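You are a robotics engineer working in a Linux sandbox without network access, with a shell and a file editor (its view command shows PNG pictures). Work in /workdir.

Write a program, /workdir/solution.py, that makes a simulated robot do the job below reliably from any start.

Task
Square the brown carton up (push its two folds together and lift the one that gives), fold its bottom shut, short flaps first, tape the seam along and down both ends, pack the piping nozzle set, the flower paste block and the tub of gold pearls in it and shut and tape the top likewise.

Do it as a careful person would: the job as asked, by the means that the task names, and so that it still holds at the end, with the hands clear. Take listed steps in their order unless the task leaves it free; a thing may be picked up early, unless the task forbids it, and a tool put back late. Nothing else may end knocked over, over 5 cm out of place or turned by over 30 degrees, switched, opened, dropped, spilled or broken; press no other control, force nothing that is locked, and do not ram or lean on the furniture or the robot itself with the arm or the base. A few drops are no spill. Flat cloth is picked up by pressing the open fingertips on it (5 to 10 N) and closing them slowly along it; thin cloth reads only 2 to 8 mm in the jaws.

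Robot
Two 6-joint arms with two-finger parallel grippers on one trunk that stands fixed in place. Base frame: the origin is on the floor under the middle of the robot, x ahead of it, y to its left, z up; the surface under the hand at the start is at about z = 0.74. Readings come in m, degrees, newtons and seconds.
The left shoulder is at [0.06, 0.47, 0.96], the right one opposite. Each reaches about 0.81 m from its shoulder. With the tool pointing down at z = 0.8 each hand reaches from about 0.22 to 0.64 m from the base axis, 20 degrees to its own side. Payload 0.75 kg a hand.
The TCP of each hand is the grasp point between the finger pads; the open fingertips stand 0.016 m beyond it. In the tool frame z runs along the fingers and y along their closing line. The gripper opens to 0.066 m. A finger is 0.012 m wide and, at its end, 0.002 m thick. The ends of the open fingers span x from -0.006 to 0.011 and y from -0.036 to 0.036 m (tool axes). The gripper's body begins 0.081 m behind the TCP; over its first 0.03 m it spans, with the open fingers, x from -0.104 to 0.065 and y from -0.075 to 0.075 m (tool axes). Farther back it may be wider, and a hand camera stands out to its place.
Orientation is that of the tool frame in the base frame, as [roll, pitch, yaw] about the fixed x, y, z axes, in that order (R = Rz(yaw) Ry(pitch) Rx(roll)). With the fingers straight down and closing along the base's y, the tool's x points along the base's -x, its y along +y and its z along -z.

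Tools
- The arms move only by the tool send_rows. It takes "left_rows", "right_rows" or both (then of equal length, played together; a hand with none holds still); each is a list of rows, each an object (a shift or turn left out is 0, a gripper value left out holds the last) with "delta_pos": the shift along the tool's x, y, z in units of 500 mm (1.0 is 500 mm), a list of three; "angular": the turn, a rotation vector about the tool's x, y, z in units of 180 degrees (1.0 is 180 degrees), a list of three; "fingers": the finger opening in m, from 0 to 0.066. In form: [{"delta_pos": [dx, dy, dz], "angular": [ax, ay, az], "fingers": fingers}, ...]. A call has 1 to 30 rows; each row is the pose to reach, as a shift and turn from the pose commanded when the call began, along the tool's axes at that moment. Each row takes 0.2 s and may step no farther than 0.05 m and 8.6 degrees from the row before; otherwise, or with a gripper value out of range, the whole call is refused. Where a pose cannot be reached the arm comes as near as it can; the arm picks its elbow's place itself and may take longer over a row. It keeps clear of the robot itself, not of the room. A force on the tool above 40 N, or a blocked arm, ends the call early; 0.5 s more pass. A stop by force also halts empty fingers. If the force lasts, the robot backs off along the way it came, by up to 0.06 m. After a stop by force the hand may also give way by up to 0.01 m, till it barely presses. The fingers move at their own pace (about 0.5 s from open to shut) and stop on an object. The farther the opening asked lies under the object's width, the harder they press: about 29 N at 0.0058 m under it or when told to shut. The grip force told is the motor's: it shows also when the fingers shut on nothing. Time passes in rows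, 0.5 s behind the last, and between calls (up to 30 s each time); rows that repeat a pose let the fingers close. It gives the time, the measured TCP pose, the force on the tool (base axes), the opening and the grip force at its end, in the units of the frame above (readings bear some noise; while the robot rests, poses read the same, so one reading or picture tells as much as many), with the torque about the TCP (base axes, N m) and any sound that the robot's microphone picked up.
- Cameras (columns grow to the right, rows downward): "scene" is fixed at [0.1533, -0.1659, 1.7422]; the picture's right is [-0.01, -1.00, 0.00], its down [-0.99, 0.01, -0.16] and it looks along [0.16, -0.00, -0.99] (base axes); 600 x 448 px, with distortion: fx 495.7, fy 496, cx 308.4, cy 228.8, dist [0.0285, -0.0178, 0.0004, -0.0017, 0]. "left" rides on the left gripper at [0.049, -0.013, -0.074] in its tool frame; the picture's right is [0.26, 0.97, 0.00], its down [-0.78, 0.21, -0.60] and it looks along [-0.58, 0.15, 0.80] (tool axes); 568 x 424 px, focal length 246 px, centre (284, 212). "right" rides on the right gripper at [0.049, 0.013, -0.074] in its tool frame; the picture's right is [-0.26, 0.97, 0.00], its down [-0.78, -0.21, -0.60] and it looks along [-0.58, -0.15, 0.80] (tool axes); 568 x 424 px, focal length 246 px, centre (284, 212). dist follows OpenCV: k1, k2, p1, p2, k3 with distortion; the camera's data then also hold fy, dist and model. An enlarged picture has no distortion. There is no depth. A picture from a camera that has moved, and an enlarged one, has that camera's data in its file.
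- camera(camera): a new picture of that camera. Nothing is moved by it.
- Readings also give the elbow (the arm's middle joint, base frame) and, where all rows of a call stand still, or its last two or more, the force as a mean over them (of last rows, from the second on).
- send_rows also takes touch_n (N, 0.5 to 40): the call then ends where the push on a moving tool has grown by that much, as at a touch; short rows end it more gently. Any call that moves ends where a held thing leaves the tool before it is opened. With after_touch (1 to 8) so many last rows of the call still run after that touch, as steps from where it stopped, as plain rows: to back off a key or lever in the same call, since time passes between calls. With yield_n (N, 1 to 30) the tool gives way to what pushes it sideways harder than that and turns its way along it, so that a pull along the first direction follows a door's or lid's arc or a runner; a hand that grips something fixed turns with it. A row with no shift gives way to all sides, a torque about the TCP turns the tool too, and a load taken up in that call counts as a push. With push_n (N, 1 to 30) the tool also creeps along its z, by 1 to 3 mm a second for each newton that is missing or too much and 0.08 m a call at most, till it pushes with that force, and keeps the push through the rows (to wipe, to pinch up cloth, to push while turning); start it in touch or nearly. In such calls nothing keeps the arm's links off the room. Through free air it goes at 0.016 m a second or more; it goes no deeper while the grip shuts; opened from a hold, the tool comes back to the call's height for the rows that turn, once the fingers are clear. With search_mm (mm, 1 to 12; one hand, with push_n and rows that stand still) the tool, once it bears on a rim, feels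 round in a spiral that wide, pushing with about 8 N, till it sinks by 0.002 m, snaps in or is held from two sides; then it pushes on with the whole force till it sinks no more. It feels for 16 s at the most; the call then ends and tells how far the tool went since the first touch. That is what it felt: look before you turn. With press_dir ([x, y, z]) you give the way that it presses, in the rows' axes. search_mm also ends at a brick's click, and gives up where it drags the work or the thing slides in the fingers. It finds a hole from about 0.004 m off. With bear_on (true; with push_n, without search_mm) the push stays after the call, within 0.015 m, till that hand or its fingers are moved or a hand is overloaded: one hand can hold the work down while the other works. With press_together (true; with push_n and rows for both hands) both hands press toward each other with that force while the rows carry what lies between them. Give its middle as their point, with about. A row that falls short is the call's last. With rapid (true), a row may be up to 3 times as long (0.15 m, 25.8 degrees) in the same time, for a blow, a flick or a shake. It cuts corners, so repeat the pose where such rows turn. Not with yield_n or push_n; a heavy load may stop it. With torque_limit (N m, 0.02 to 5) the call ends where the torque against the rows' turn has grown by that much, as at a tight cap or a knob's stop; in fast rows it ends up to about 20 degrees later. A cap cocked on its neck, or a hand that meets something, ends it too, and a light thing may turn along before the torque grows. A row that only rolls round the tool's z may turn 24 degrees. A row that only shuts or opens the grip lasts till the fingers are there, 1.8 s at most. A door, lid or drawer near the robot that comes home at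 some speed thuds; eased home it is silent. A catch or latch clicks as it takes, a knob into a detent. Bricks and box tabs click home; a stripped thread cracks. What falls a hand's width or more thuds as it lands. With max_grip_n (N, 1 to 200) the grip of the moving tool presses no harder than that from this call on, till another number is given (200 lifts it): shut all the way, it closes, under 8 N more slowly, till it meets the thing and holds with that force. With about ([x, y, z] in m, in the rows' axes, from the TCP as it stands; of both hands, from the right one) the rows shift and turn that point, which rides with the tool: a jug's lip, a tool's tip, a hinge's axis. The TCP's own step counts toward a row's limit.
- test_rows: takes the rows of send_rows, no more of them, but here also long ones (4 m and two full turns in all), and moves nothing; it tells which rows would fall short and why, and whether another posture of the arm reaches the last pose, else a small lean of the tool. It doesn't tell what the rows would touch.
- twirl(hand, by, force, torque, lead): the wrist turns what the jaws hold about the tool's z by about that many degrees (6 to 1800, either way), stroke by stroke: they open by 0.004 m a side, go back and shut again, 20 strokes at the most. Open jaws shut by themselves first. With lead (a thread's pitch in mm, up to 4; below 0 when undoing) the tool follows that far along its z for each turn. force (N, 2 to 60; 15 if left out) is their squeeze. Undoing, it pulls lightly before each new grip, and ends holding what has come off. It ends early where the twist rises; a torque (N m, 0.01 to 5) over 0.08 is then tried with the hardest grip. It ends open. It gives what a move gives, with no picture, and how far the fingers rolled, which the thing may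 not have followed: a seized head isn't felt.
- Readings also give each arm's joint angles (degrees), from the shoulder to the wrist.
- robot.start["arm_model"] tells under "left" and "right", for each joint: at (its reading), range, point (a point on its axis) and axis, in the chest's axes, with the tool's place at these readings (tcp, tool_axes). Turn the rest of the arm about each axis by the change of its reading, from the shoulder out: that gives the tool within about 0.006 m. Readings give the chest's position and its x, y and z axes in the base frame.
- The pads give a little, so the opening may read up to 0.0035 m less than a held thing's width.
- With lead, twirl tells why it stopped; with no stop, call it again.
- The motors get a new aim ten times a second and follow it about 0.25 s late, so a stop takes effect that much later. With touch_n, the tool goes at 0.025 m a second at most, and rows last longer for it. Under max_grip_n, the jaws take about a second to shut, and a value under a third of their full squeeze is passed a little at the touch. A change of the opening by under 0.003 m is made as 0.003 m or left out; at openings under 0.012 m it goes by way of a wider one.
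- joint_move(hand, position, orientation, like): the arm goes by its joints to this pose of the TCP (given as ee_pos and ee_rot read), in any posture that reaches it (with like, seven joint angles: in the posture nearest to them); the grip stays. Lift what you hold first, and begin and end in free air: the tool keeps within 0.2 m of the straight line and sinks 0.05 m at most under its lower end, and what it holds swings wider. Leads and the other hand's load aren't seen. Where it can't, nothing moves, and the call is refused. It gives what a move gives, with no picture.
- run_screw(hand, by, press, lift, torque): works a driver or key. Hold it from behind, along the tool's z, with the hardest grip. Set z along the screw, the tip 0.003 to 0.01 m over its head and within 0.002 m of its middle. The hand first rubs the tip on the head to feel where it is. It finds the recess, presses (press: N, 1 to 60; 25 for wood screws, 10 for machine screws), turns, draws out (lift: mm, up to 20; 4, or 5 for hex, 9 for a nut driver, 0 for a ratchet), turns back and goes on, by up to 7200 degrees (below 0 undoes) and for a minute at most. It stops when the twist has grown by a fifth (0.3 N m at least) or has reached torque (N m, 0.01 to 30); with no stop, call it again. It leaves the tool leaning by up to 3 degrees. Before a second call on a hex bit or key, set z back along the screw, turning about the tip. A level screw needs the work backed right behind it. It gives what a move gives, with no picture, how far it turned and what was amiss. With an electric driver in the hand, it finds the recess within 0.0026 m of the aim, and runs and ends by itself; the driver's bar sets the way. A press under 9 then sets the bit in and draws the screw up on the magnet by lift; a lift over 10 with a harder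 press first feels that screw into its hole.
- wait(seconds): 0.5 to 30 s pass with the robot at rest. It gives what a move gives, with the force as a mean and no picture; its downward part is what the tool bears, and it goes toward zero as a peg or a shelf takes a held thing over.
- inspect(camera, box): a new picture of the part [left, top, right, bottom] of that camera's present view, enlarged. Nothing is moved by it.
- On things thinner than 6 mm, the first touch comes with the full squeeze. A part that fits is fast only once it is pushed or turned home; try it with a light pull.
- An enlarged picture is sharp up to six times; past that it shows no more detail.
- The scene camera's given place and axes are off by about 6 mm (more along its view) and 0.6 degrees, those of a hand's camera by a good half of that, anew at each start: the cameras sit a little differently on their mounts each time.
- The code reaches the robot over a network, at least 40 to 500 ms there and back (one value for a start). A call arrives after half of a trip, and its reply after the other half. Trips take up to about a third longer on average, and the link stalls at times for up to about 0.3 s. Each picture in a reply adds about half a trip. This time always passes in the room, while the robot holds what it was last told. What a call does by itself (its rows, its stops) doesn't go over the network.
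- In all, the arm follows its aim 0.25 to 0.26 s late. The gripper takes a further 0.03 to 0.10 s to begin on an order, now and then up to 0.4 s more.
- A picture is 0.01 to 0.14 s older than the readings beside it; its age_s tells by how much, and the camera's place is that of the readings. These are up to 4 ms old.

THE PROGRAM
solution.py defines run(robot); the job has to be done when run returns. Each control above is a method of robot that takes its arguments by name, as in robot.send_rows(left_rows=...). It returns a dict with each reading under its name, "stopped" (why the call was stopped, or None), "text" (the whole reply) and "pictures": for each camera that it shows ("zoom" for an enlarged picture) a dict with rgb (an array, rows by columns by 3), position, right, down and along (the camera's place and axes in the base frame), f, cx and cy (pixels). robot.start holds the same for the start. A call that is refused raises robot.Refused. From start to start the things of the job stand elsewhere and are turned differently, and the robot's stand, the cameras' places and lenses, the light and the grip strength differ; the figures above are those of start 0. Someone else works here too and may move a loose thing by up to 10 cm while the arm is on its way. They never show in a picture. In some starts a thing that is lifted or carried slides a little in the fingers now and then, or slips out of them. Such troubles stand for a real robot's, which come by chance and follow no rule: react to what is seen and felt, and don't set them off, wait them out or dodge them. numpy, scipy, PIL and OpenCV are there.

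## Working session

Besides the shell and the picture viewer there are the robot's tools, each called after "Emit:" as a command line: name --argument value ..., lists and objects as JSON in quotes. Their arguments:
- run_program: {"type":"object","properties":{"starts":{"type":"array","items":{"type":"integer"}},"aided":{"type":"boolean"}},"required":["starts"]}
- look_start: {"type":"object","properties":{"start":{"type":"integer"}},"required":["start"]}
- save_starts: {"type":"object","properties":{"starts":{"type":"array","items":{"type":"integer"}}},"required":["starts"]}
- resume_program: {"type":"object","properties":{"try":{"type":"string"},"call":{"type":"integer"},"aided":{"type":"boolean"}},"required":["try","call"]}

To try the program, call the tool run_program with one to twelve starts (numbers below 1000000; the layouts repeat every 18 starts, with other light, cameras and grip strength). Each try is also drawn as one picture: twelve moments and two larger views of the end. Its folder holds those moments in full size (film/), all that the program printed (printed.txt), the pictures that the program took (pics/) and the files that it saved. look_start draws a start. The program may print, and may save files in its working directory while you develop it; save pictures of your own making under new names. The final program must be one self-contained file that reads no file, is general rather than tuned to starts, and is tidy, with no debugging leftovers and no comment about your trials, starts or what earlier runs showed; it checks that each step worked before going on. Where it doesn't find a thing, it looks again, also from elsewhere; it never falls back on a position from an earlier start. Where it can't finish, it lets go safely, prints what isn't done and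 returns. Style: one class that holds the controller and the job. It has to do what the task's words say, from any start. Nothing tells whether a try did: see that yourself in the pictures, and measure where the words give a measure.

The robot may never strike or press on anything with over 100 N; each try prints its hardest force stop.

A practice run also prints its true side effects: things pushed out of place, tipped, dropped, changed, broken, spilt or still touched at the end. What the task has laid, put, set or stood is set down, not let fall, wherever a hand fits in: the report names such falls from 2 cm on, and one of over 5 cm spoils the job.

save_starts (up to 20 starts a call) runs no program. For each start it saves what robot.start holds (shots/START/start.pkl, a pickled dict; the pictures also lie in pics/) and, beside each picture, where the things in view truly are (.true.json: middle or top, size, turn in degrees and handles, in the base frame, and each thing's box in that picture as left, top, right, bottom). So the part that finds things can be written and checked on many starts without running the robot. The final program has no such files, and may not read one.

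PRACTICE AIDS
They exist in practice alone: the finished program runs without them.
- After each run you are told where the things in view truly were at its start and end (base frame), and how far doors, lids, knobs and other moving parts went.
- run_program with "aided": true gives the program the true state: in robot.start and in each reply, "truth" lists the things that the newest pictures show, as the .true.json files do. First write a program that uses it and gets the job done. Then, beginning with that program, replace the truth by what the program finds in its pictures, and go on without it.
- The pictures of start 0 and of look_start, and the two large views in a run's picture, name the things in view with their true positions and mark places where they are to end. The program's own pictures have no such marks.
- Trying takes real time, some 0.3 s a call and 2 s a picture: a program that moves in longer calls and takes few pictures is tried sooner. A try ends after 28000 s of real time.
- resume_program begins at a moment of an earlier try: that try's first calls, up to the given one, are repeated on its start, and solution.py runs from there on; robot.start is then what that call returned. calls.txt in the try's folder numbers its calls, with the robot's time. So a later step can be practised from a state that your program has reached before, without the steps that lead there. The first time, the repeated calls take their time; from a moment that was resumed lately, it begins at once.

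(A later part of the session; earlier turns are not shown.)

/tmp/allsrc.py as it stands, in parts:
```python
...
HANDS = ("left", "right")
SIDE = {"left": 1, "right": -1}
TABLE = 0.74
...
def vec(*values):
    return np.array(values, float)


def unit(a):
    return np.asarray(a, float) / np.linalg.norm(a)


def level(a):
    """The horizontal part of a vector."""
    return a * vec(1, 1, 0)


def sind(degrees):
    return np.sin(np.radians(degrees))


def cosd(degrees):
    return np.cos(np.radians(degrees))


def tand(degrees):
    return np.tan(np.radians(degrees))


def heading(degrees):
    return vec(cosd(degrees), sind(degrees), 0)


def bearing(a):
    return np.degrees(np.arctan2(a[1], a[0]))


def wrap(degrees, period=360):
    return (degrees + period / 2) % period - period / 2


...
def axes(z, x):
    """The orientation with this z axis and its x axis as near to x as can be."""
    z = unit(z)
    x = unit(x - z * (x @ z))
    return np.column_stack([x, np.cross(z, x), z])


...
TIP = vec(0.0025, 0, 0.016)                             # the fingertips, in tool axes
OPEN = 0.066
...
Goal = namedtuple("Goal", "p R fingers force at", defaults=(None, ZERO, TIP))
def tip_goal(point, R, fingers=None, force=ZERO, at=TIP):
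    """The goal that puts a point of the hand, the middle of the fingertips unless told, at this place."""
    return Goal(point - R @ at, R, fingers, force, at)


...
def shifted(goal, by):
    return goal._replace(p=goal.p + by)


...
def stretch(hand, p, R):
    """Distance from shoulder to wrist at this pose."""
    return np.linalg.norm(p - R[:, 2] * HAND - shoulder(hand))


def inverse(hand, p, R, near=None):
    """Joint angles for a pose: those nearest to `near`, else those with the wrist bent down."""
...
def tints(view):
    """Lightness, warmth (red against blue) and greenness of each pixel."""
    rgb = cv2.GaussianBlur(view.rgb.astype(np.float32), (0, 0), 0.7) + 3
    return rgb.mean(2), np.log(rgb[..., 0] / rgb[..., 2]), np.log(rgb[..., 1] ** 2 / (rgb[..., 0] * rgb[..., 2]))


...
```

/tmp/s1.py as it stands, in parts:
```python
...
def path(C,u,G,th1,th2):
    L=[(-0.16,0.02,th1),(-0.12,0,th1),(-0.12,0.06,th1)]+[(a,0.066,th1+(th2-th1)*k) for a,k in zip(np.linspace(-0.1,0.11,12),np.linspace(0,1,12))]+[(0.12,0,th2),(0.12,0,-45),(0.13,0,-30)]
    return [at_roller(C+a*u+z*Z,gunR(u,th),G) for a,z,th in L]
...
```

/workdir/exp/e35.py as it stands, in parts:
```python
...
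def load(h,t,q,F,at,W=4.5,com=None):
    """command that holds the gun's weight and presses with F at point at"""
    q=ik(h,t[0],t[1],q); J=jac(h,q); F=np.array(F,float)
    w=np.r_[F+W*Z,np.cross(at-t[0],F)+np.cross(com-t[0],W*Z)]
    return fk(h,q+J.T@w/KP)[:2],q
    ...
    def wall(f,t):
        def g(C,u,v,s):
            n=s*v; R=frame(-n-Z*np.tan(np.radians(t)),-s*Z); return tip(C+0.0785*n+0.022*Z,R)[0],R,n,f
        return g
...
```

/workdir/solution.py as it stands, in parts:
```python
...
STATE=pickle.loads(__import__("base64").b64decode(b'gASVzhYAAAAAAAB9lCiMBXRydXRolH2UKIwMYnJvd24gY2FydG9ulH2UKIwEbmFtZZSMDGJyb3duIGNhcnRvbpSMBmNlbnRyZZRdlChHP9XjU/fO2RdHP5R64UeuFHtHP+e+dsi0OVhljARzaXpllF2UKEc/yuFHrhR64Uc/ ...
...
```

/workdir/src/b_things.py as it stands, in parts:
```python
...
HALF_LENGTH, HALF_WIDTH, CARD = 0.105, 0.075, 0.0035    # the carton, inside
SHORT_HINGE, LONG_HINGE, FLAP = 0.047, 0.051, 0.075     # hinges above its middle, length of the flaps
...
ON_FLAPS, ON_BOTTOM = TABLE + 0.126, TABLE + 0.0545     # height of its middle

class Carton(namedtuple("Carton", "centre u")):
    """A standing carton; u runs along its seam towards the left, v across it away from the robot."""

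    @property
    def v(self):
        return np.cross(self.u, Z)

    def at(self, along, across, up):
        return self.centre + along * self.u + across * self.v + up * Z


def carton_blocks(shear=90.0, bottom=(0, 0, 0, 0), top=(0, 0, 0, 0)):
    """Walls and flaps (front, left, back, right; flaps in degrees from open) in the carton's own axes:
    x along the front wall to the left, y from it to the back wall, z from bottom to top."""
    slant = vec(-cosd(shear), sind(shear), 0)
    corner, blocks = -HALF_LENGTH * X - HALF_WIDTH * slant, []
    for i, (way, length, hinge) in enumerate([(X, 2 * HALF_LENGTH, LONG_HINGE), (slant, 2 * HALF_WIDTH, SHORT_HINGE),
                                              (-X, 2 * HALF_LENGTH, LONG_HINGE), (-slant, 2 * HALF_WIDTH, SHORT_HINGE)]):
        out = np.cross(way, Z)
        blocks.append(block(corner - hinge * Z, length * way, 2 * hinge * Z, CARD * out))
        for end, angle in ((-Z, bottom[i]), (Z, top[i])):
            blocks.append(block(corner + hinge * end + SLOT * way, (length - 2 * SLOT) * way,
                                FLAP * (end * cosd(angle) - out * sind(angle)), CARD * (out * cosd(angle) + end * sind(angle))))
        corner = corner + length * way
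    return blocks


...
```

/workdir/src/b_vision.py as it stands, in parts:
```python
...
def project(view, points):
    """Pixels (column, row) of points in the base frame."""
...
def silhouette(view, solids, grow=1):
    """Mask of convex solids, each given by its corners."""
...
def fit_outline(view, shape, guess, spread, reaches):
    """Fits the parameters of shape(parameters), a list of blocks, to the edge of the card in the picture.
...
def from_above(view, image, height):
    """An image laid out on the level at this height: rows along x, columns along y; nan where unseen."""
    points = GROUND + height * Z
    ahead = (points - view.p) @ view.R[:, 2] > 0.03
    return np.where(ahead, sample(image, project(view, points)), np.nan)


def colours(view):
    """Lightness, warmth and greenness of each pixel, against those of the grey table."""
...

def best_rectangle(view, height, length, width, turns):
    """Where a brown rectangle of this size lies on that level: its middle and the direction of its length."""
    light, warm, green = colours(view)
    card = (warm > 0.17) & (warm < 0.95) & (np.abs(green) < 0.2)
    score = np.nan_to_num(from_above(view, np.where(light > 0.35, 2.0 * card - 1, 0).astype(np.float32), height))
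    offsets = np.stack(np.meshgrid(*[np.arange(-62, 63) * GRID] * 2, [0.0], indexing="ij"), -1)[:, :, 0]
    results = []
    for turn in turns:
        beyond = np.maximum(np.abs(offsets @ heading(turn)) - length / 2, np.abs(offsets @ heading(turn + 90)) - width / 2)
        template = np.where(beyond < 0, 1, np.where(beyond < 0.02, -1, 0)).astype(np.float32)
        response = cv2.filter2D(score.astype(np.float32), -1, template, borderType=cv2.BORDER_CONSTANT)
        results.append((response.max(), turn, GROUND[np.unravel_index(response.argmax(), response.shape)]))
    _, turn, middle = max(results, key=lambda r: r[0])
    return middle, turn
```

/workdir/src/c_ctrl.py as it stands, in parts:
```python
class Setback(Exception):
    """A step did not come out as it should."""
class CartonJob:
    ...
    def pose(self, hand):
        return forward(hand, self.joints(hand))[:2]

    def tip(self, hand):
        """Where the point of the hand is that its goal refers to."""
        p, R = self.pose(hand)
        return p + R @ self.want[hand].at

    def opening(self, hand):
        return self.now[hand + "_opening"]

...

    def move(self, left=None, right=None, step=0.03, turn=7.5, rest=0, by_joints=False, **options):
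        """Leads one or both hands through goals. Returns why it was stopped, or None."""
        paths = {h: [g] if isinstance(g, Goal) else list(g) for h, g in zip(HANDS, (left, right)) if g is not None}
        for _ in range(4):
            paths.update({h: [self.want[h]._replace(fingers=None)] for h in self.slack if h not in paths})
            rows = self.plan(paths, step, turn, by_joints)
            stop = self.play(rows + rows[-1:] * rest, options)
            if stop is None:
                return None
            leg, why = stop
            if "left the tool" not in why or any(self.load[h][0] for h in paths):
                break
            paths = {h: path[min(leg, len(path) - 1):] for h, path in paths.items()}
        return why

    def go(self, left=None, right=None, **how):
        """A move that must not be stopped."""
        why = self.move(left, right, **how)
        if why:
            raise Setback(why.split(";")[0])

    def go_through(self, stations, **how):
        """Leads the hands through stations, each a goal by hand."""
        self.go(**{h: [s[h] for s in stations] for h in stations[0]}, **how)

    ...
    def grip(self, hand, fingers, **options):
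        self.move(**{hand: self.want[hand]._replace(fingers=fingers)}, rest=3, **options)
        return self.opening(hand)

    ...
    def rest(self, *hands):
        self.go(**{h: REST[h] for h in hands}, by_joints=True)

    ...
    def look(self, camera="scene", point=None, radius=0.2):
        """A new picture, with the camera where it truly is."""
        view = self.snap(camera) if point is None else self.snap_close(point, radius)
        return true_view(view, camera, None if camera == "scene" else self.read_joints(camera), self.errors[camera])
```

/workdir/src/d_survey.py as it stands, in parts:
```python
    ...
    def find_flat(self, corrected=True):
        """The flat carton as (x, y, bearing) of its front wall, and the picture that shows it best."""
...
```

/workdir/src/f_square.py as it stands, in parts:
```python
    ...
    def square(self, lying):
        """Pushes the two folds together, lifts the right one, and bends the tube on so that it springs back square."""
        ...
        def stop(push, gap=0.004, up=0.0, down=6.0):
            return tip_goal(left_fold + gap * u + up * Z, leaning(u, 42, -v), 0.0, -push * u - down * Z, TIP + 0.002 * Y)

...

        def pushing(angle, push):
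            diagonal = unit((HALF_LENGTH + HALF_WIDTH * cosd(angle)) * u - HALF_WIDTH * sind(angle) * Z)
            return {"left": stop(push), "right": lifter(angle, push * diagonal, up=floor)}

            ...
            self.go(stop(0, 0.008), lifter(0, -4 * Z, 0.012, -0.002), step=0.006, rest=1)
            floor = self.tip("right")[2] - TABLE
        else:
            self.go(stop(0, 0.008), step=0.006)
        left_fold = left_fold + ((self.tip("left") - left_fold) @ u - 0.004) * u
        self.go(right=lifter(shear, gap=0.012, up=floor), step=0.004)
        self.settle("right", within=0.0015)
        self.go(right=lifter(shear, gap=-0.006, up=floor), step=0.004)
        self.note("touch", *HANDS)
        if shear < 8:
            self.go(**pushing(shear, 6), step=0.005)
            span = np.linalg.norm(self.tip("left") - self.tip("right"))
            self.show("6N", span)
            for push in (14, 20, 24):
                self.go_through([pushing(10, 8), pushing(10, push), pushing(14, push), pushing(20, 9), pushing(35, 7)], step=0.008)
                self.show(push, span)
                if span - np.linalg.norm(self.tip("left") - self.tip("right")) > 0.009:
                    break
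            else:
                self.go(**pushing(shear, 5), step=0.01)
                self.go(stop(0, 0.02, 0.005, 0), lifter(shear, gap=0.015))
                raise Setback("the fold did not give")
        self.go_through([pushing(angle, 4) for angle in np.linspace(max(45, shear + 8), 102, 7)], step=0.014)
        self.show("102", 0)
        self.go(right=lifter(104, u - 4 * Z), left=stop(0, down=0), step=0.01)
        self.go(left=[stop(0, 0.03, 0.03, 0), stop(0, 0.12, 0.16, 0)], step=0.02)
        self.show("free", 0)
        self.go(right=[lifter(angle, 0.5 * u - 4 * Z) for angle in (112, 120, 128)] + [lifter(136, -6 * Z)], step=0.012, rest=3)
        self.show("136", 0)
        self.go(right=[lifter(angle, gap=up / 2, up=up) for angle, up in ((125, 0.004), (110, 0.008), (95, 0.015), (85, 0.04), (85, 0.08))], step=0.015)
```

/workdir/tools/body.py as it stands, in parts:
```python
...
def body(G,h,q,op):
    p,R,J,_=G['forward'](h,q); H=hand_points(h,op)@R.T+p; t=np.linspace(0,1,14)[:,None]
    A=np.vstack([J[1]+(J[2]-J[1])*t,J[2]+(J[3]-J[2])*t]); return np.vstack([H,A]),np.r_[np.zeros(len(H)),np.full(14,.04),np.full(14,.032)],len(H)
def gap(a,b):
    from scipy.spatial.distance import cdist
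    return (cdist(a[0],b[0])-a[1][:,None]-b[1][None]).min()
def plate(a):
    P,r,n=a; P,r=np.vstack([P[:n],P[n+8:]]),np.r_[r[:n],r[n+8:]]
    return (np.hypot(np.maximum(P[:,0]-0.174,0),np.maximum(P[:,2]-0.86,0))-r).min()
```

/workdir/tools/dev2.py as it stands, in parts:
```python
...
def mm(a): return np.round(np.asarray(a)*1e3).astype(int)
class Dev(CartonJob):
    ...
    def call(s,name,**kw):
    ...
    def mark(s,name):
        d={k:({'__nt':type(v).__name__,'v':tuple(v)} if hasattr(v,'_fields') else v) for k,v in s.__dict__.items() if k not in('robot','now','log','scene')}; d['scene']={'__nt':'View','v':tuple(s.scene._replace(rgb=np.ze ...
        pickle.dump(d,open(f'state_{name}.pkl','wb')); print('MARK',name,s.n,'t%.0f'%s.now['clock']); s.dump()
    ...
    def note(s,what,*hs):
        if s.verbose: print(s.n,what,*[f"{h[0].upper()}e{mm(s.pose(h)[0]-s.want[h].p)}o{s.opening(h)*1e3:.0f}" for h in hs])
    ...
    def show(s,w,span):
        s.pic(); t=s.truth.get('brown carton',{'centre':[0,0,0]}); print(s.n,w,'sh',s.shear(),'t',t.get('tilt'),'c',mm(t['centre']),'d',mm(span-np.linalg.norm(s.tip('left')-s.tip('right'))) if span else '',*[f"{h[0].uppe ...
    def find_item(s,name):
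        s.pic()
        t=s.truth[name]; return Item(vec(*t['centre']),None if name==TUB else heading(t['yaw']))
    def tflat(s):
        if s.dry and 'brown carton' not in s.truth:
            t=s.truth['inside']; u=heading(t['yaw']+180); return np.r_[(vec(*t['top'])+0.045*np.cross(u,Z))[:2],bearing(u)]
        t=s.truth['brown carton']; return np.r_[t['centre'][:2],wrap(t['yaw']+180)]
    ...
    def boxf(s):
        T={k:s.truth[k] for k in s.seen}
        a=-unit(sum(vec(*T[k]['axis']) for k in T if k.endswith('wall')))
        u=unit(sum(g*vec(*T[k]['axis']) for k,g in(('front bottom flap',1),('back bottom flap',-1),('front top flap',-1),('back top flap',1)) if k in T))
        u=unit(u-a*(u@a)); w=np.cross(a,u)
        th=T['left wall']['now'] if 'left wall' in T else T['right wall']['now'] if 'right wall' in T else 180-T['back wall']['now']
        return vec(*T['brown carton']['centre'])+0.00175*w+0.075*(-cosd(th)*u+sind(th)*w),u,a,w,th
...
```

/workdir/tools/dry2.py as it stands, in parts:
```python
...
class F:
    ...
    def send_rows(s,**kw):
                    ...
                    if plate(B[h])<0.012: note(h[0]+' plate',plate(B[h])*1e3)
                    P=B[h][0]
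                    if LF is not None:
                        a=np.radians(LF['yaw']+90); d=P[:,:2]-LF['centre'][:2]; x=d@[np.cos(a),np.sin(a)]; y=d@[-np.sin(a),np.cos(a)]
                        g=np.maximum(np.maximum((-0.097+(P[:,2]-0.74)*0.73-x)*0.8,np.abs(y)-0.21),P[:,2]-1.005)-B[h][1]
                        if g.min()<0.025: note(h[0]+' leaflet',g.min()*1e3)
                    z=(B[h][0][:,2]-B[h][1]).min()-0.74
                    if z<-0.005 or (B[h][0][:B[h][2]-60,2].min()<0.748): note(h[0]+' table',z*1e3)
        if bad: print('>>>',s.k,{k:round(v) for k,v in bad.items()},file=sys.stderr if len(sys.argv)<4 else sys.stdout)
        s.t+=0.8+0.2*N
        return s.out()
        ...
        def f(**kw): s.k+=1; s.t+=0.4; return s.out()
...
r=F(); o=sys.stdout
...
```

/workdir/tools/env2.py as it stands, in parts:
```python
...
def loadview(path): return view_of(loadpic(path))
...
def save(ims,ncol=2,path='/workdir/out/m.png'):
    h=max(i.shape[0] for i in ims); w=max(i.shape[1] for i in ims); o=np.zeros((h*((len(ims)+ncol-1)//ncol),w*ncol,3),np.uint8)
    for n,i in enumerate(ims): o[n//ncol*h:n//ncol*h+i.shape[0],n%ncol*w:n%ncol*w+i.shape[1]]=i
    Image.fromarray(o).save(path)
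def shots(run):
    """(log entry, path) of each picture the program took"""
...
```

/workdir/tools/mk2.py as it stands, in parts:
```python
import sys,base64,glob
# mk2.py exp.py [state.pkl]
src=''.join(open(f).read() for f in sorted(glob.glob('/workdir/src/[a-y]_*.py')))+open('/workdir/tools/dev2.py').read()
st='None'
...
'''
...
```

```bash
cd /workdir
python3 - <<'E'
import re
s=open('src/b_things.py').read()
a=s.index('class Carton'); b=s.index('def carton_blocks')
s=s[:a]+'''FRONT, LEFT, BACK, RIGHT = range(4)                     # walls and flaps, by where they stand


class Carton(namedtuple("Carton", "centre u flaps shear", defaults=((0, 0, 0, 0), 90.0))):
    """A standing carton: u runs along its seam to the left, v across it to the back; its upper flaps' angles."""

    @property
    def v(self):
        return np.cross(self.u, Z)

    def at(self, along, across, up):
        return self.centre + along * self.u + across * self.v + up * Z

    def hinge(self, flap):
        """The middle of an upper flap's hinge, and the outward normal of its wall."""
        slant = sind(self.shear) * self.v - cosd(self.shear) * self.u
        side = 1 if flap in (LEFT, BACK) else -1
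        if flap in (FRONT, BACK):
            return self.centre + side * HALF_WIDTH * slant + LONG_HINGE * Z, side * self.v
        return self.centre + side * HALF_LENGTH * self.u + SHORT_HINGE * Z, side * np.cross(Z, slant)

    def on_flap(self, flap, angle, radius, along=0.0, off=CARD / 2):
        """A point on an upper flap at this angle: so far from its hinge, along it and off its inner face."""
        hinge, out = self.hinge(flap)
        sideways = self.u if flap in (FRONT, BACK) else np.cross(out, Z) * np.sign(out @ self.u)
        return hinge + along * sideways + radius * (Z * cosd(angle) - out * sind(angle)) + off * (out * cosd(angle) + Z * sind(angle))

    def folded(self, flap, angle):
        return self._replace(flaps=tuple(angle if k == flap else a for k, a in enumerate(self.flaps)))

    def blocks(self):
        lower = (0 if self.centre[2] > ON_BOTTOM + 0.03 else 90,) * 4
        return [b @ np.array([self.u, self.v, Z]) + self.centre for b in carton_blocks(self.shear, lower, self.flaps)]


'''+s[b:]
open('src/b_things.py','w').write(s)
E
cat > tools/clr.py <<'E'
exec(open('/workdir/tools/env2.py').read())
sys.path.insert(0,'/workdir/tools')
from body import *
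def U(g): return heading(g+90)
def blockdist(P,blocks):
    d=np.full(len(P),9.)
    for b in blocks:
        E=np.array([b[4]-b[0],b[2]-b[0],b[1]-b[0]]); L=np.linalg.norm(E,axis=1); t=(P-b[0])@(E/L[:,None]).T
        d=np.minimum(d,np.linalg.norm(np.maximum(np.maximum(-t,t-L),0),axis=1))
    return d
def bod(h,g,op=None):
    q=inverse(h,g.p,g.R); return body(globals(),h,q,(g.fingers or 0) if op is None else op),q
def clr(name,h,g,box=None,other=None):
    B,q=bod(h,g); P,r,n=B; o=f"{name:14s}{h[0]} q{np.round(np.degrees(q)).astype(int)} st{stretch(h,g.p,g.R)*1e3:.0f} pl{plate(B)*1e3:.0f}"
    if box is not None:
        loc=(P-g.p)@g.R; k=loc[:,2]<-0.05; o+=f" box{(blockdist(P[k],box if isinstance(box,list) else box.blocks())-r[k]).min()*1e3:.0f}"
    if other is not None: o+=f" arms{gap(B,bod('left' if h=='right' else 'right',other)[0])*1e3:.0f}"
    print(o)
E
cat > /tmp/t1.py <<'E'
exec(open('/workdir/tools/clr.py').read())
def pinch(box,flap,ang,along,lean,x,r=0.057,f=0.0):
    hinge,out=box.hinge(flap); e=Z*cosd(ang)-out*sind(ang); side=box.u if flap in(FRONT,BACK) else box.v
    return Goal(box.on_flap(flap,ang,r,along),axes(-e*cosd(lean)-side*sind(lean),x*side),f)
def poke(box,flap,ang,r,along,out,fw,x):
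    n=box.hinge(flap)[1]
    return tip_goal(box.on_flap(flap,ang,r,along,0.0055),axes(-Z-n*tand(out)-box.v*tand(fw),x*box.v),0.0)
for cx in(0.335,0.39):
  for g in(50,):
    box=Carton(vec(cx,-0.04,ON_FLAPS),U(g)); print('cx',cx,'g',g)
    clr('stand','right',pinch(box,BACK,-5,-0.02,-20,-1))
    for a in(0,30,55): clr(f'pf right {a}','right',pinch(box,RIGHT,a,0.015,-15,-1),box.folded(RIGHT,a))
    for a in(0,30,55): clr(f'pf left {a}','right',pinch(box,LEFT,a,0.0,-15,-1),box.folded(LEFT,a))
    HL=pinch(box,BACK,0,0.03,25,1); clr('hold back','left',HL,box)
    for a,r,al,o,fw in((0,.06,.05,30,-20),(75,.06,.045,30,-20),(115,.035,.015,10,-10),(150,.035,.015,-8,-10)): clr(f'poke R {a}','right',poke(box,RIGHT,a,r,al,o,fw,-1),box.folded(RIGHT,a),HL)
    HR=pinch(box,FRONT,0,-0.03,-25,-1); clr('hold front','right',HR,box,HL)
    for x in(1,-1):
      for a,r,al,o,fw in((0,.06,.05,30,-20),(75,.06,.045,30,-20),(115,.035,.015,10,-10),(150,.035,.015,-8,-10)): clr(f'poke L {a} x{x}','left',poke(box,LEFT,a,r,-al,o,-x*fw,x),box.folded(LEFT,a),HR)
E
python3 /tmp/t1.py
```

```text
cx 0.335 g 50
stand         r q[ 48  56  21  21 108 -85] st637 pl133
pf right 0    r q[45 24 76  1 66 -5] st513 pl214 box24
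pf right 30   r q[ 60  26  78 -34  68  17] st506 pl177 box10
pf right 55   r q[ 69  35  78 -58  79  30] st507 pl122 box1
pf left 0     r q[71 27 71 -6 69 22] st527 pl120 box21
pf left 30    r q[56 22 84 32 58 -4] st488 pl128 box9
pf left 55    r q[ 46  27  91  64  64 -28] st466 pl129 box0
hold back     l q[58 19 85 -9 53 22] st487 pl177 box16
poke R 0      r q[ 33  34  61  34  77 -17] st550 pl193 box44 arms67
poke R 75     r q[ 40  31  73  35  66 -17] st519 pl199 box24 arms35
poke R 115    r q[45 29 76 12 66 -8] st512 pl201 box11 arms45
poke R 150    r q[51 30 78 -9 62  4] st505 pl174 box7 arms43
hold front    r q[  44   16   88   25   79 -102] st474 pl160 box16 arms66
poke L 0 x1   l q[ 72   7 102   0  37 -63] st428 pl119 box45 arms67
poke L 75 x1  l q[ 67  19  93   5  34 -71] st460 pl114 box24 arms35
poke L 115 x1 l q[ 64  26  81   6  60 -69] st497 pl99 box11 arms45
poke L 150 x1 l q[ 62  37  65  12  81 -70] st540 pl85 box7 arms43
poke L 0 x-1  l q[ 85  22  81 -35  73 149] st499 pl118 box57 arms62
poke L 75 x-1 l q[ 80  32  71 -35  69 145] st526 pl104 box7 arms30
poke L 115 x-1l q[ 71  33  70 -14  74 126] st527 pl101 box1 arms37
poke L 150 x-1l q[ 69  45  52  -5  95 118] st569 pl87 box0 arms-4
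cx 0.39 g 50
stand         r q[ 44  57  21  20 109 -89] st673 pl131
pf right 0    r q[ 41  33  61   3  72 -10] st550 pl196 box24
pf right 30   r q[ 55  32  68 -33  69  10] st534 pl196 box10
pf right 55   r q[ 64  39  70 -59  76  24] st529 pl168 box1
pf left 0     r q[65 31 63 -4 71 16] st546 pl161 box21
pf left 30    r q[51 29 74 32 64 -6] st519 pl172 box9
pf left 55    r q[ 41  34  78  61  70 -25] st505 pl177 box0
hold back     l q[52 25 75 -6 56 15] st516 pl212 box16
poke R 0      r q[ 30  49  34  33  89 -13] st594 pl156 box44 arms67
poke R 75     r q[ 36  41  56  34  74 -16] st561 pl176 box24 arms35
poke R 115    r q[ 41  38  61  12  73 -11] st551 pl182 box11 arms45
poke R 150    r q[47 37 65 -8 67 -2] st540 pl184 box7 arms43
hold front    r q[  39   24   76   25   85 -104] st512 pl205 box16 arms66
poke L 0 x1   l q[ 64  11  97   7  39 -75] st446 pl146 box45 arms67
poke L 75 x1  l q[ 61  24  86  11  38 -81] st483 pl134 box24 arms35
poke L 115 x1 l q[ 59  31  72   7  64 -75] st522 pl143 box11 arms45
poke L 150 x1 l q[ 57  44  52  12  88 -73] st568 pl138 box7 arms43
poke L 0 x-1  l q[ 78  23  78 -35  70 143] st506 pl143 box57 arms62
poke L 75 x-1 l q[ 74  35  66 -34  67 139] st538 pl111 box7 arms30
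poke L 115 x-1l q[ 66  37  62 -14  76 119] st547 pl128 box1 arms37
poke L 150 x-1l q[ 63  53  37  -6 102 112] st591 pl133 box0 arms-4
```

```bash
cd /workdir && python3 - <<'E'
s=open('src/b_vision.py').read()
s=s.rstrip('\n')+'''


def card_score(view):
    """+1 for brown card, -1 for other lit things, 0 for dark ones."""
    light, warm, green = colours(view)
    card = (warm > 0.17) & (warm < 0.95) & (np.abs(green) < 0.2)
    return np.where(light > 0.3, 2.0 * card - 1, 0).astype(np.float32)


def rough_place(view, shape, guess, turns, within=0.13):
    """Shifts and turns shape(x, y, bearing, ...) till its silhouette covers the card in the picture best."""
    small = view._replace(rgb=view.rgb[::4, ::4], f=view.f / 4, centre=view.centre / 4)
    score = cv2.resize(card_score(view), small.rgb.shape[1::-1], interpolation=cv2.INTER_AREA)
    middle = np.vstack(shape(guess)).mean(0)
    gain = (project(small, middle + 0.01 * np.array([X, Y])) - project(small, middle)).T / 0.01
    reach = int(within * np.abs(gain).max())
    padded, results = np.pad(score, reach), []
    for turn in turns:
        x = np.r_[guess[:2], guess[2] + turn, guess[3:]]
        mask = silhouette(small, shape(x))
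        response = cv2.matchTemplate(padded, 2.0 * mask.astype(np.float32) - cv2.dilate(mask, np.ones((9, 9), np.uint8)), cv2.TM_CCORR)
        row, column = np.unravel_index(response.argmax(), response.shape)
        x[:2] += np.linalg.solve(gain, vec(column, row) - reach)
        results.append((response.max(), x))
    return max(results, key=lambda r: r[0])[1]
'''
a=s.index('    light, warm, green = colours(view)\n    card = (warm > 0.17)',s.index('def best_rectangle')); b=s.index('    offsets = np.stack',a)
s=s[:a]+'    score = np.nan_to_num(from_above(view, card_score(view), height))\n'+s[b:]
open('src/b_vision.py','w').write(s)

s=open('src/c_ctrl.py').read()
s=s.replace('''rest=0, by_joints=False, **options):
        """Leads one or both hands through goals. Returns why it was stopped, or None."""''','''rest=0, by_joints=False, firm=False, **options):
        """Leads one or both hands through goals; if firm, also on after a jolt. Returns why it was stopped, or None."""''')
s=s.replace('''            if "left the tool" not in why or any(self.load[h][0] for h in paths):
                break''','''            if not ("left the tool" in why and not any(self.load[h][0] for h in paths) or firm and "limit" in why):
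                break''')
open('src/c_ctrl.py','w').write(s)

s=open('src/f_square.py').read()
s=s.replace('''        def pushing(angle, push):''','''        def pushing(angle, push, down=3.0):''').replace('''{"left": stop(push), "right"''','''{"left": stop(push, down=down), "right"''')
s=s.replace('''self.go(**pushing(shear, 6), step=0.005)''','''self.go(**pushing(shear, 6, 6), step=0.005, firm=True)''')
s=s.replace('''[pushing(10, 8), pushing(10, push), pushing(14, push), pushing(20, 9), pushing(35, 7)], step=0.008)''','''[pushing(10, 8, 5), pushing(10, push, 5), pushing(14, push), pushing(20, 9), pushing(35, 7)],
                                step=0.008, firm=True)''')
s=s.replace('''102, 7)], step=0.014)''','''102, 7)], step=0.014, firm=True)''')
s=s.replace('''            self.show("6N", span)
''','').replace('''        self.note("touch", *HANDS)
''','')
s+='''
    def stand_up(self, lying, box):
        """Pinches the roof's near flap, lets the tube hang from it, and stands it on its far end."""
        u, shear = heading(lying[2]), lying[3]
        v = np.cross(u, Z)
        hinge = vec(*lying[:2], TABLE + 1.5 * CARD) + 2 * HALF_WIDTH * (sind(shear) * Z - cosd(shear) * u) - LONG_HINGE * v + 0.02 * u

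        def hand(point, u, slope, fingers=None):
            return Goal(point, axes((np.cross(u, Z) * sind(slope) - Z * cosd(slope)) * cosd(22) - u * sind(22), u), fingers)

        self.go(left=hand(hinge - 0.11 * v + 0.05 * Z, u, 50, OPEN), by_joints=True)
        self.go(left=[hand(hinge - 0.1 * v + 0.012 * Z, u, 50), hand(hinge - 0.05 * v + 0.004 * Z, u, 50)], step=0.015)
        self.go(left=hand(hinge + 0.055 * (Z * cosd(55) - v * sind(55)), u, 55, 0.0), step=0.008, rest=3)
        self.check_pinch("left")
        down = box.on_flap(BACK, 0, 0.055, 0.02)
        self.go(left=[hand(vec(max(0.31, hinge[0]), hinge[1], 1.0), u, 38), hand(vec(max(0.345, hinge[0] + 0.03), hinge[1], 1.05), u, 20),
                      hand(down + 0.06 * Z, box.u, -8)], step=0.018, turn=5)
        self.show("hanging", 0)
        self.go(left=[hand(down + 0.02 * Z, box.u, -8), hand(down - 0.002 * Z, box.u, -4)], step=0.01)
        self.check_pinch("left")
        self.let_go("left", box, BACK)
'''
open('src/f_square.py','w').write(s)

s=open('src/d_survey.py').read()
s+='''
    def find_lying(self, guess):
        """The carton on its front wall: x, y and bearing of that wall, and the shear."""
        view = self.look("scene", vec(*guess[:2], TABLE + 0.08), 0.26)
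        start = max((rough_place(view, lying_shape, np.r_[guess[:3], shear], range(-24, 25, 6)) for shear in (guess[3],)), key=len)
        lying, _, share = fit_outline(view, lying_shape, start, vec(0.02, 0.02, 5, 20), (20, 8, 3))
        if share < 0.3:
            raise Setback("the opened carton is not seen")
        self.share = share
        return lying

    def find_carton(self, guess):
        """The standing carton, near where it is expected and with its flaps about as they are believed to be."""
        def carton(x):
            return Carton(vec(x[0], x[1], guess.centre[2]), heading(x[2]), tuple(x[4:]), x[3])

        def shape(x):
            return carton(x).blocks()

        view = self.look("scene", guess.centre, 0.22)
        start = rough_place(view, shape, np.r_[guess.centre[:2], bearing(guess.u), guess.shear, guess.flaps], range(-24, 25, 6))
        x, _, share = fit_outline(view, shape, start, vec(0.02, 0.02, 5, 2, 2, 2, 2, 2), (20, 8, 3))
        if share < 0.2:
            raise Setback("the carton is not seen")
        self.share = share
        return carton(x)
'''
open('src/d_survey.py','w').write(s)

open('src/g_flaps.py','w').write('''
    # ------------------------------------------------------------ the flaps

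    def check_pinch(self, hand):
        if not 0.0008 < self.opening(hand) < 0.012:
            raise Setback(f"the {hand} hand does not hold the flap")

    def pinch_pose(self, box, flap, angle, radius=0.056, fingers=None):
        """A hand astride a flap, leaning along it so that the gripper's housing is lifted clear."""
        along, lean = {FRONT: (-0.03, -25), BACK: (0.03, 25), LEFT: (0.0, -15)}[flap]
        out = box.hinge(flap)[1]
        side = box.v if flap == LEFT else box.u
        R = axes((out * sind(angle) - Z * cosd(angle)) * cosd(lean) - side * sind(lean), np.sign(lean) * side)
        return Goal(box.on_flap(flap, angle, radius, along + (radius - 0.056) * tand(lean)), R, fingers)

    def pinch(self, hand, box, flap):
        angle = box.flaps[flap]
        self.go(**{hand: self.pinch_pose(box, flap, angle, 0.135, 0.055)}, by_joints=True)
        self.go(**{hand: self.pinch_pose(box, flap, angle)}, step=0.02)
        self.grip(hand, 0.0)
        self.check_pinch(hand)

    def let_go(self, hand, box, flap):
        """Opens a pinch and draws the hand off the flap."""
        self.grip(hand, 0.045)
        self.go(**{hand: shifted(self.want[hand], -0.075 * self.want[hand].R[:, 2])}, step=0.025)

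    def stand_by(self, hand, box):
        """Takes a hand out of the other's way and out of the view, to its own side of the carton."""
        goal = self.want[hand]
        self.go(**{hand: goal._replace(p=vec(0.26 if hand == "left" else 0.34, box.centre[1] + 0.27 * SIDE[hand], 1.06))}, by_joints=True)

    def start_fold(self, box):
        """Bends the left short flap in by a pinch, which keeps the limp tube from shearing."""
        self.pinch("right", box, LEFT)
        self.go(right=[self.pinch_pose(box, LEFT, angle) for angle in (15, 30, 45, 55)], step=0.012, turn=5, rest=2)
        self.show("55", 0)
        self.go(right=[self.pinch_pose(box, LEFT, angle) for angle in (40, 22)], step=0.015)
        self.let_go("right", box, LEFT)
        return box.folded(LEFT, 22)

    def fold_short(self, box, flap, deepest):
        """While the other hand holds a long flap, pokes a short flap well past shut, so that it stays down."""
        hand, holder = ("left", "right") if flap == LEFT else ("right", "left")
        s, out, start = -SIDE[hand], box.hinge(flap)[1], box.flaps[flap]
        held = self.pose(holder)[0]

        def poke(angle, push=1.0, off=0.0055, up=0.0):
            radius, along, tilt, lean = (np.interp(angle, (30, 75, 115, 150), column) for column in (
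                (0.06, 0.055, 0.037, 0.035), (0.048, 0.04, 0.015, 0.015), (20, 20, 10, -5), (20, 18, 10, 10)))
            force = -push * min(1.0, (angle - start) / 45) * 0.24 / radius * (out * cosd(angle) + Z * sind(angle))
            R = axes(-Z - out * tand(tilt) + s * box.v * tand(lean), -s * box.v)
            return {hand: tip_goal(box.on_flap(flap, angle, radius, s * along, off) + up * Z, R, 0.0, force),
                    holder: self.want[holder]._replace(force=-0.7 * level(force))}

        self.go(**{hand: poke(start, 0, 0.04, 0.06)[hand]}, by_joints=True)
        self.go_through([poke(start, 0, 0.03), poke(start, 0)], step=0.02)
        for angles in (np.linspace(start, 90, 5)[1:], np.linspace(90, deepest, 5)[1:]):
            self.go_through([poke(angle) for angle in angles], step=0.01)
            self.show("poke", 0)
        self.call("wait", seconds=15)
        self.go_through([poke(110, 0.3), poke(80, 0), poke(80, 0, up=0.08)], step=0.02)
        self.check_pinch(holder)
        return box._replace(centre=box.centre + level(self.pose(holder)[0] - held)).folded(flap, 88)

    def press_flap(self, hand, box, flap, R, radius, along):
        """Pushes a long flap shut with one finger, as fast as it follows; the other hand keeps the carton in its place."""
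        holder = "left" if hand == "right" else "right"
        (hinge, out), held, angle = box.hinge(flap), self.pose(holder)[0], box.flaps[flap]
        finger = TIP + 0.0335 * Y * np.sign(R[:, 1] @ box.v)
        for off in (0.02, 0.006):
            self.go(**{hand: tip_goal(box.on_flap(flap, angle, radius, along, off), R, OPEN, at=finger)}, step=0.015)
        for _ in range(18):
            drift, lead = level(self.pose(holder)[0] - held), self.want[hand].p - self.pose(hand)[0]
            arm = self.tip(hand) - hinge - drift
            angle = np.degrees(np.arctan2(-arm @ out, arm[2]) + np.arcsin(0.004 / max(0.01, np.hypot(arm @ out, arm[2]))))
            self.trace(angle, np.hypot(arm @ out, arm[2]), drift @ out, lead)
            if angle > 89:
                return box._replace(centre=box.centre + drift).folded(flap, 90)
            point = box.on_flap(flap, min(angle + 14, 95), radius, along, 0.004) + 0.5 * drift
            self.go(**{hand: tip_goal(point + lead * min(1.0, 0.045 / (np.linalg.norm(lead) + 1e-9)), R, at=finger),
                       holder: shifted(self.want[holder], -0.5 * drift)}, step=0.01)
        raise Setback("a long flap does not go down")

    def fold_long(self, box):
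        """The right hand pushes the front flap down and holds it, the left the back flap; it stays astride the seam."""
        groove = axes(-Z + box.v * tand(17) + box.u * tand(12), box.u)
        self.go(right=tip_goal(box.on_flap(FRONT, box.flaps[FRONT], 0.11, -0.02, 0.065), groove, OPEN), by_joints=True)
        box = self.press_flap("right", box, FRONT, groove, 0.06, -0.02)
        self.grip("left", OPEN)
        box = self.press_flap("left", box, BACK, axes(-Z - box.u * tand(30), box.u), 0.047, 0.05)
        self.go(right=[shifted(Goal(*self.pose("right")), by) for by in (0.05 * Z - 0.01 * box.v, 0.12 * (Z - box.u) - 0.05 * box.v)])
        return box
''')

s=open('tools/dev2.py').read()
s=s.replace('''    def find_item(s,name):''','''    def trace(s,angle,r,d,lead):
        if s.verbose: print(f'{angle:.0f}/r{r*1e3:.0f}/d{d*1e3:.0f}/l{np.linalg.norm(lead)*1e3:.0f}',end=' ')
    def tcarton(s,guess):
        C,u,a,w,th=s.boxf(); u=unit(level(u)); return Carton(C,u*np.sign(u@guess.u),guess.flaps,th)
    def find_carton(s,guess):
        if s.dry: return guess
        b=CartonJob.find_carton(s,guess)
        try: t=s.tcarton(guess); print(s.n,'box',mm(b.centre[:2]),'g%.0f'%(bearing(b.u)-90),'err',mm(b.centre-t.centre),'%.1f'%wrap(bearing(b.u)-bearing(t.u)),'sh%.0f/%.0f'%(b.shear,t.shear),np.round(b.flaps).astype(int),'s%.2f'%s.share,s.flapstr())
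        except Exception as e: print(s.n,'box',mm(b.centre[:2]),'no truth')
        return b
    def find_lying(s,guess):
        if s.dry: return guess
        x=CartonJob.find_lying(s,guess); print(s.n,'lying',np.round(x*[1e3,1e3,1,1]),'err',np.round((x-np.r_[s.tflat(),s.shear()])*[1e3,1e3,1,1]),'s%.2f'%s.share); return x
    def flapstr(s):
        return ' '.join(''.join(w[0] for w in k.split()[:2]).upper()+'%.0f'%s.truth[k]['now'] for k in sorted(s.seen) if 'flap' in k and abs(s.truth[k]['now'])>2.5)
    def check_pinch(s,h):
        if not s.dry: CartonJob.check_pinch(s,h)
    def find_item(s,name):''')
s=s.replace("""print(s.n,w,'sh',s.shear(),'t',t.get('tilt'),'c',mm(t['centre']),""","""print(s.n,w,'sh',s.shear(),'t',t.get('tilt'),'y',t.get('yaw'),'c',mm(t['centre']),s.flapstr(),""")
open('tools/dev2.py','w').write(s)
E
cat > x/g3.py <<'E'
def run(robot):
    b=Dev(robot,STATE); flat=b.tflat() if b.dry else b.find_flat()[0]
    lx=b.truth['carton leaflet']['centre'][0]; box=Carton(vec(max(0.335,lx-0.42),-0.03,ON_FLAPS),U(50))
    b.square(np.r_[flat,2]); b.rest(*HANDS); lying=b.find_lying(np.r_[flat,87]); b.mark('c')
    b.stand_up(lying,box); b.stand_by('left',box); box=b.find_carton(box); b.mark('d')
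    box=b.start_fold(box); b.stand_by('right',box); box=b.find_carton(box); b.mark('e')
    b.pinch('right',box,FRONT); box=b.find_carton(box)
    box=b.fold_short(box,LEFT,150); b.stand_by('left',box); box=b.find_carton(box); b.mark('f')
    b.pinch('left',box,BACK); b.let_go('right',box,FRONT); b.stand_by('right',box); box=b.find_carton(box)
    box=b.fold_short(box,RIGHT,150); b.stand_by('right',box); box=b.find_carton(box); b.mark('g')
    box=b.fold_long(box); b.stand_by('right',box); box=b.find_carton(box); b.mark('h')
E
python3 tools/mk2.py x/g3.py runs/047_start10/state_b.pkl && python3 tools/dry2.py runs/047_start10 71;python3 tools/mk2.py x/g3.py runs/047_start7/state_b.pkl && python3 tools/dry2.py runs/047_start7 79
```

```text
dry ok, calls to 156 sim s 194
dry ok, calls to 164 sim s 194>>> 113 {'arms': 11}
>>> 118 {'arms': 12}
>>> 133 {'arms': 15}
>>> 121 {'arms': 13}
>>> 126 {'arms': 9}
>>> 134 {'r q3': 21}
>>> 135 {'r q3': 33}
>>> 141 {'r q3': 46, 'arms': 13}
```

```bash
cd /workdir && python3 - <<'E'
s=open('tools/dry2.py').read()
s=s.replace("if bad: print('>>>',s.k,","if bad: print('>>>',s.k,[f'{f.name}:{f.lineno}' for f in __import__('traceback').extract_stack() if 'solution' in f.filename and f.name not in('run','call','play','move','go','go_through','attempt')][-1:],")
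open('tools/dry2.py','w').write(s)
E
python3 tools/dry2.py runs/047_start7 79 2>&1 | tee /tmp/o.txt; for n in $(grep -o ':[0-9]*' /tmp/o.txt | tr -d : | sort -u); do sed -n ${n}p solution.py | cut -c1-170; done
```

```text
>>> 121 ['fold_short:981'] {'arms': 13}
>>> 126 ['fold_short:984'] {'arms': 9}
>>> 134 ['fold_short:978'] {'r q3': 21}
>>> 135 ['fold_short:979'] {'r q3': 33}
>>> 141 ['fold_short:984'] {'r q3': 46, 'arms': 13}
dry ok, calls to 164 sim s 194
        self.go(**{hand: poke(start, 0, 0.04, 0.06)[hand]}, by_joints=True)
        self.go_through([poke(start, 0, 0.03), poke(start, 0)], step=0.02)
            self.go_through([poke(angle) for angle in angles], step=0.01)
        self.go_through([poke(110, 0.3), poke(80, 0), poke(80, 0, up=0.08)], step=0.02)
```

```bash
cd /workdir && sed -i 's/(20, 20, 10, -5), (20, 18, 10, 10)))/(18, 20, 10, -3), (32, 18, 10, 10)))/; s/poke(start, 0, 0.04, 0.06)\[hand\]/poke(start, 0, 0.03, 0.04)[hand]/; s/poke(start, 0, 0.03), poke(start, 0)\]/poke(start, 0, 0.022), poke(start, 0)]/; s/FRONT: (-0.03, -25), BACK: (0.03, 25)/FRONT: (-0.045, -25), BACK: (0.045, 25)/' src/g_flaps.py && python3 tools/mk2.py x/g3.py runs/047_start7/state_b.pkl && python3 tools/dry2.py runs/047_start7 79; python3 tools/mk2.py x/g3.py runs/047_start10/state_b.pkl && python3 tools/dry2.py runs/047_start10 71
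```

```text
dry ok, calls to 164 sim s 193
dry ok, calls to 156 sim s 193>>> 126 ['fold_short:984'] {'arms': 19}
>>> 141 ['fold_short:984'] {'r q3': 46, 'arms': 20}
>>> 118 ['fold_short:984'] {'arms': 15}
>>> 133 ['fold_short:984'] {'arms': 17}
```

Emit:
resume_program --try "047_start10" --call 71 --aided true

```text
start 10: the program ran to its end; ended at 217 s after 41 calls; force stops 0; side effects: none; picture: runs/049_start10/film.png
truly, at the start (base frame, m): brown carton middle [0.352, -0.018, 0.742], turned -100.0 degrees; piping nozzle set middle [0.284, 0.248, 0.76], turned 39.0 degrees; brown carton inside top [0.308, -0.01, 0.818], turned -100.0 degrees; flower paste block middle [0.398, 0.242, 0.757], turned -127.0 degrees; tub of gold pearls middle [0.494, 0.216, 0.772], turned -70.0 degrees; brown carton left wall middle [0.357, 0.012, 0.748], turned to 2.0 degrees (shut 90.0, open 0.0); brown carton left bottom flap middle [0.274, 0.027, 0.748], turned to 0.0 degrees (shut 90.0, open 0.0); brown carton left top flap middle [0.441, -0.004, 0.748], turned to 0.0 degrees (shut 90.0, open 0.0); brown carton front bottom flap middle [0.264, -0.001, 0.742], turned to 0.0 degrees (shut 90.0, open 0.0); brown carton front top flap middle [0.439, -0.034, 0.742], turned to 0.0 degrees (shut 90.0, open 0.0); brown carton back wall middle [0.324, -0.165, 0.751], turned to 178.0 degrees (shut 90.0, open 0.0); brown carton back bottom flap middle [0.237, -0.149, 0.751], turned to 0.0 degrees (shut 90.0, open 0.0); brown carton back top flap middle [0.412, -0.181, 0.751], turned to 0.0 degrees (shut 90.0, open 0.0); carton leaflet middle [0.708, -0.068, 0.873], turned -92.0 degrees; red tape gun middle [0.389, -0.362, 0.769], turned 20.0 degrees
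truly, at the end (base frame, m): brown carton middle [0.282, -0.093, 0.866], turned -37.0 degrees; piping nozzle set middle [0.438, 0.342, 0.76], turned 91.0 degrees; brown carton inside top [0.328, -0.032, 0.911], turned -37.0 degrees; flower paste block middle [0.518, 0.343, 0.757], turned -89.0 degrees; tub of gold pearls middle [0.505, 0.251, 0.772], turned -70.0 degrees; brown carton front bottom flap middle [0.282, -0.094, 0.955], turned to -0.4 degrees (shut 90.0, open 0.0); brown carton right bottom flap middle [0.42, -0.102, 0.951], turned to 0.1 degrees (shut 90.0, open 0.0); brown carton left bottom flap middle [0.258, 0.018, 0.949], turned to 19.0 degrees (shut 90.0, open 0.0); brown carton back bottom flap middle [0.39, 0.021, 0.955], turned to -5.6 degrees (shut 90.0, open 0.0); brown carton right wall middle [0.42, -0.102, 0.866], turned to 82.8 degrees (shut 90.0, open 0.0); brown carton left wall middle [0.249, 0.026, 0.866], turned to 82.8 degrees (shut 90.0, open 0.0); red tape gun middle [0.389, -0.362, 0.769], turned 20.0 degrees; brown carton back wall middle [0.388, 0.018, 0.866], turned to 97.2 degrees (shut 90.0, open 0.0); brown carton right top flap middle [0.42, -0.102, 0.782], turned to 0.1 degrees (shut 90.0, open 0.0); brown carton front top flap middle [0.282, -0.093, 0.778], turned to 1.4 degrees (shut 90.0, open 0.0); brown carton left top flap middle [0.249, 0.026, 0.782], turned to -0.0 degrees (shut 90.0, open 0.0)
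truly, parts that move: brown carton left wall turns from 90 (shut) to 0 (open) degrees: 2 at the start, 2 to 135 on the way, 82.8 at the end; brown carton left bottom flap turns from 90 (shut) to 0 (open) degrees: 0 at the start, 0 to 46.6 on the way, 19 at the end; brown carton left top flap turns from 90 (shut) to 0 (open) degrees: 0 at the start, 0 to 0 on the way, -0 at the end; brown carton front bottom flap turns from 90 (shut) to 0 (open) degrees: 0 at the start, -4.9 to 0.2 on the way, -0.4 at the end; brown carton front top flap turns from 90 (shut) to 0 (open) degrees: 0 at the start, -0.9 to 4.4 on the way, 1.4 at the end; brown carton back wall turns from 90 (shut) to 0 (open) degrees: 178 at the start, 45 to 178 on the way, 97.2 at the end; brown carton back bottom flap turns from 90 (shut) to 0 (open) degrees: 0 at the start, -22.2 to 0 on the way, -5.6 at the end; brown carton back top flap turns from 90 (shut) to 0 (open) degrees: 0 at the start, -1.6 to 0.6 on the way, 0.6 at the end
82 14 sh 33.8 t 0 y -91.0 c [344  29 742]  d 14 Le[ 1 -3  0] Re[1 3 1]
84 102 sh 100.1 t 1 y -93.0 c [351  26 743]  d  Le[12  9 -2] Re[ 8 -4 10]
87 free sh 103.8 t 0 y -91.0 c [349  25 742]  d  Le[1 0 3] Re[ 6  1 10]
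89 136 sh 135.0 t 0 y -91.0 c [345  23 742]  d  Le[ 2 -1  5] Re[ 3 -2 11]
92 lying [343.  15.  90.  82.] err [ 3.  5. -0. 83.] s0.39
MARK c 92 t175
97 hanging sh 73.4 t 89 y -41.0 c [251 -66 919] BB-9 d  Le[ 0  0 -1] Re[-4  3  2]
102 box [327 -17] g51 err [4 4 0] 0.3 sh73/73 [ 0 -1 -6  0] s0.32 BB-5
MARK d 102 t197
107 55 sh 82.2 t 85 y -35.0 c [279 -73 866] BB-5 FB-5 LB47 d  Le[-2  2  5] Re[0 2 9]
FAIL Setback('the carton is not seen') ['run:1117', 'find_carton:1062', 'find_carton:774']
```

```bash
cd /workdir && cat > /tmp/t2.py <<'E'
exec(open('/workdir/tools/env2.py').read())
run=sys.argv[1]; S=shots(run); print([(l[0],os.path.basename(f)) for l,f in S if l[1]=='inspect'])
save([cv2.resize(loadview(f).rgb,None,fx=.7,fy=.7) for l,f in S if l[1]=='inspect'][-4:],2)
print(loadview(S[-1][1]).rgb.shape)
E
python3 /tmp/t2.py 049_start10
```

```text
[(73, '096_zoom.png'), (92, '117_zoom.png'), (102, '128_zoom.png'), (112, '139_zoom.png')]
(447, 600, 3)
```

View /workdir/out/m.png

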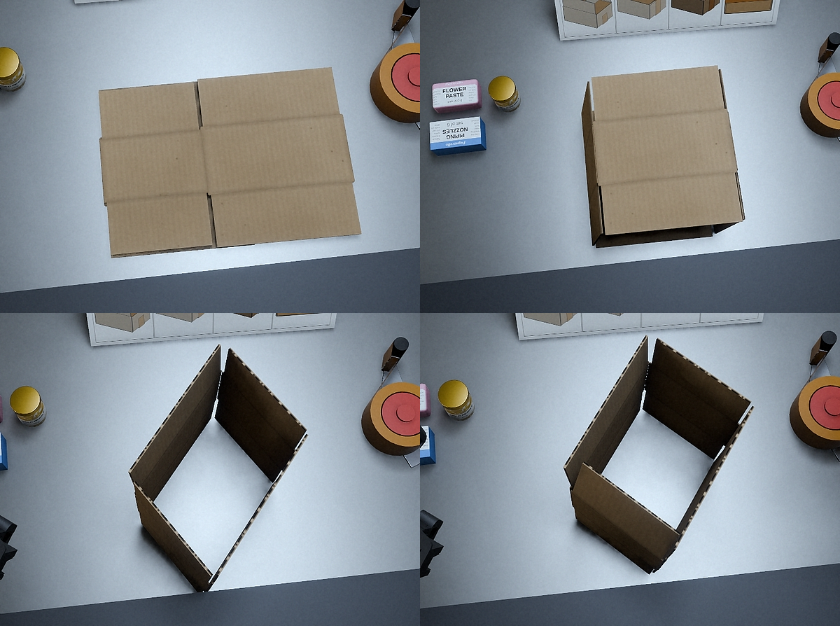

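```bash
cd /workdir && cat > /tmp/t3.py <<'E'
exec(open('/workdir/tools/env2.py').read())
ims=[]
for f in ['runs/049_start10/pics/139_zoom.png']+sorted(glob.glob('runs/027_start15/pics/*scene.png'))[-1:]+sorted(glob.glob('runs/043_start15/pics/*scene.png'))[-1:]:
    v=loadview(f); l,w,g=colours(v); l0,w0,g0=tints(v)
    w=w0-np.median((w0-w)[l>0.4]); g=g0-np.median((g0-g)[l>0.4])
    ims+=[cv2.resize(i,None,fx=.65,fy=.65) for i in(v.rgb,cv2.applyColorMap(np.clip((w+0.3)/1.5*255,0,255).astype(np.uint8),cv2.COLORMAP_JET)[...,::-1],cv2.applyColorMap(np.clip((g+0.5)*255,0,255).astype(np.uint8),cv2.COLORMAP_JET)[...,::-1])]
    if 'zoom' in f:
        for x,y in((380,120),(280,140),(280,300),(300,200),(10,340),(560,130),(300,430),(225,290)): print(v.rgb[y-2:y+3,x-2:x+3].mean((0,1)).round(),l[y,x].round(2),w[y,x].round(2),g[y,x].round(2))
save(ims,3)
E
python3 /tmp/t3.py
```

```text
[24. 17.  7.] 0.1 1.14 0.34
[62. 54. 46.] 0.31 0.41 0.04
[60. 49. 33.] 0.27 0.71 0.17
[187. 203. 217.] 1.1 0.01 -0.01
[34. 39. 44.] 0.23 -0.08 -0.01
[166.  78.  82.] 0.59 0.87 -0.81
[73. 85. 99.] 0.47 -0.16 -0.01
[44. 34. 21.] 0.2 0.87 0.2
```

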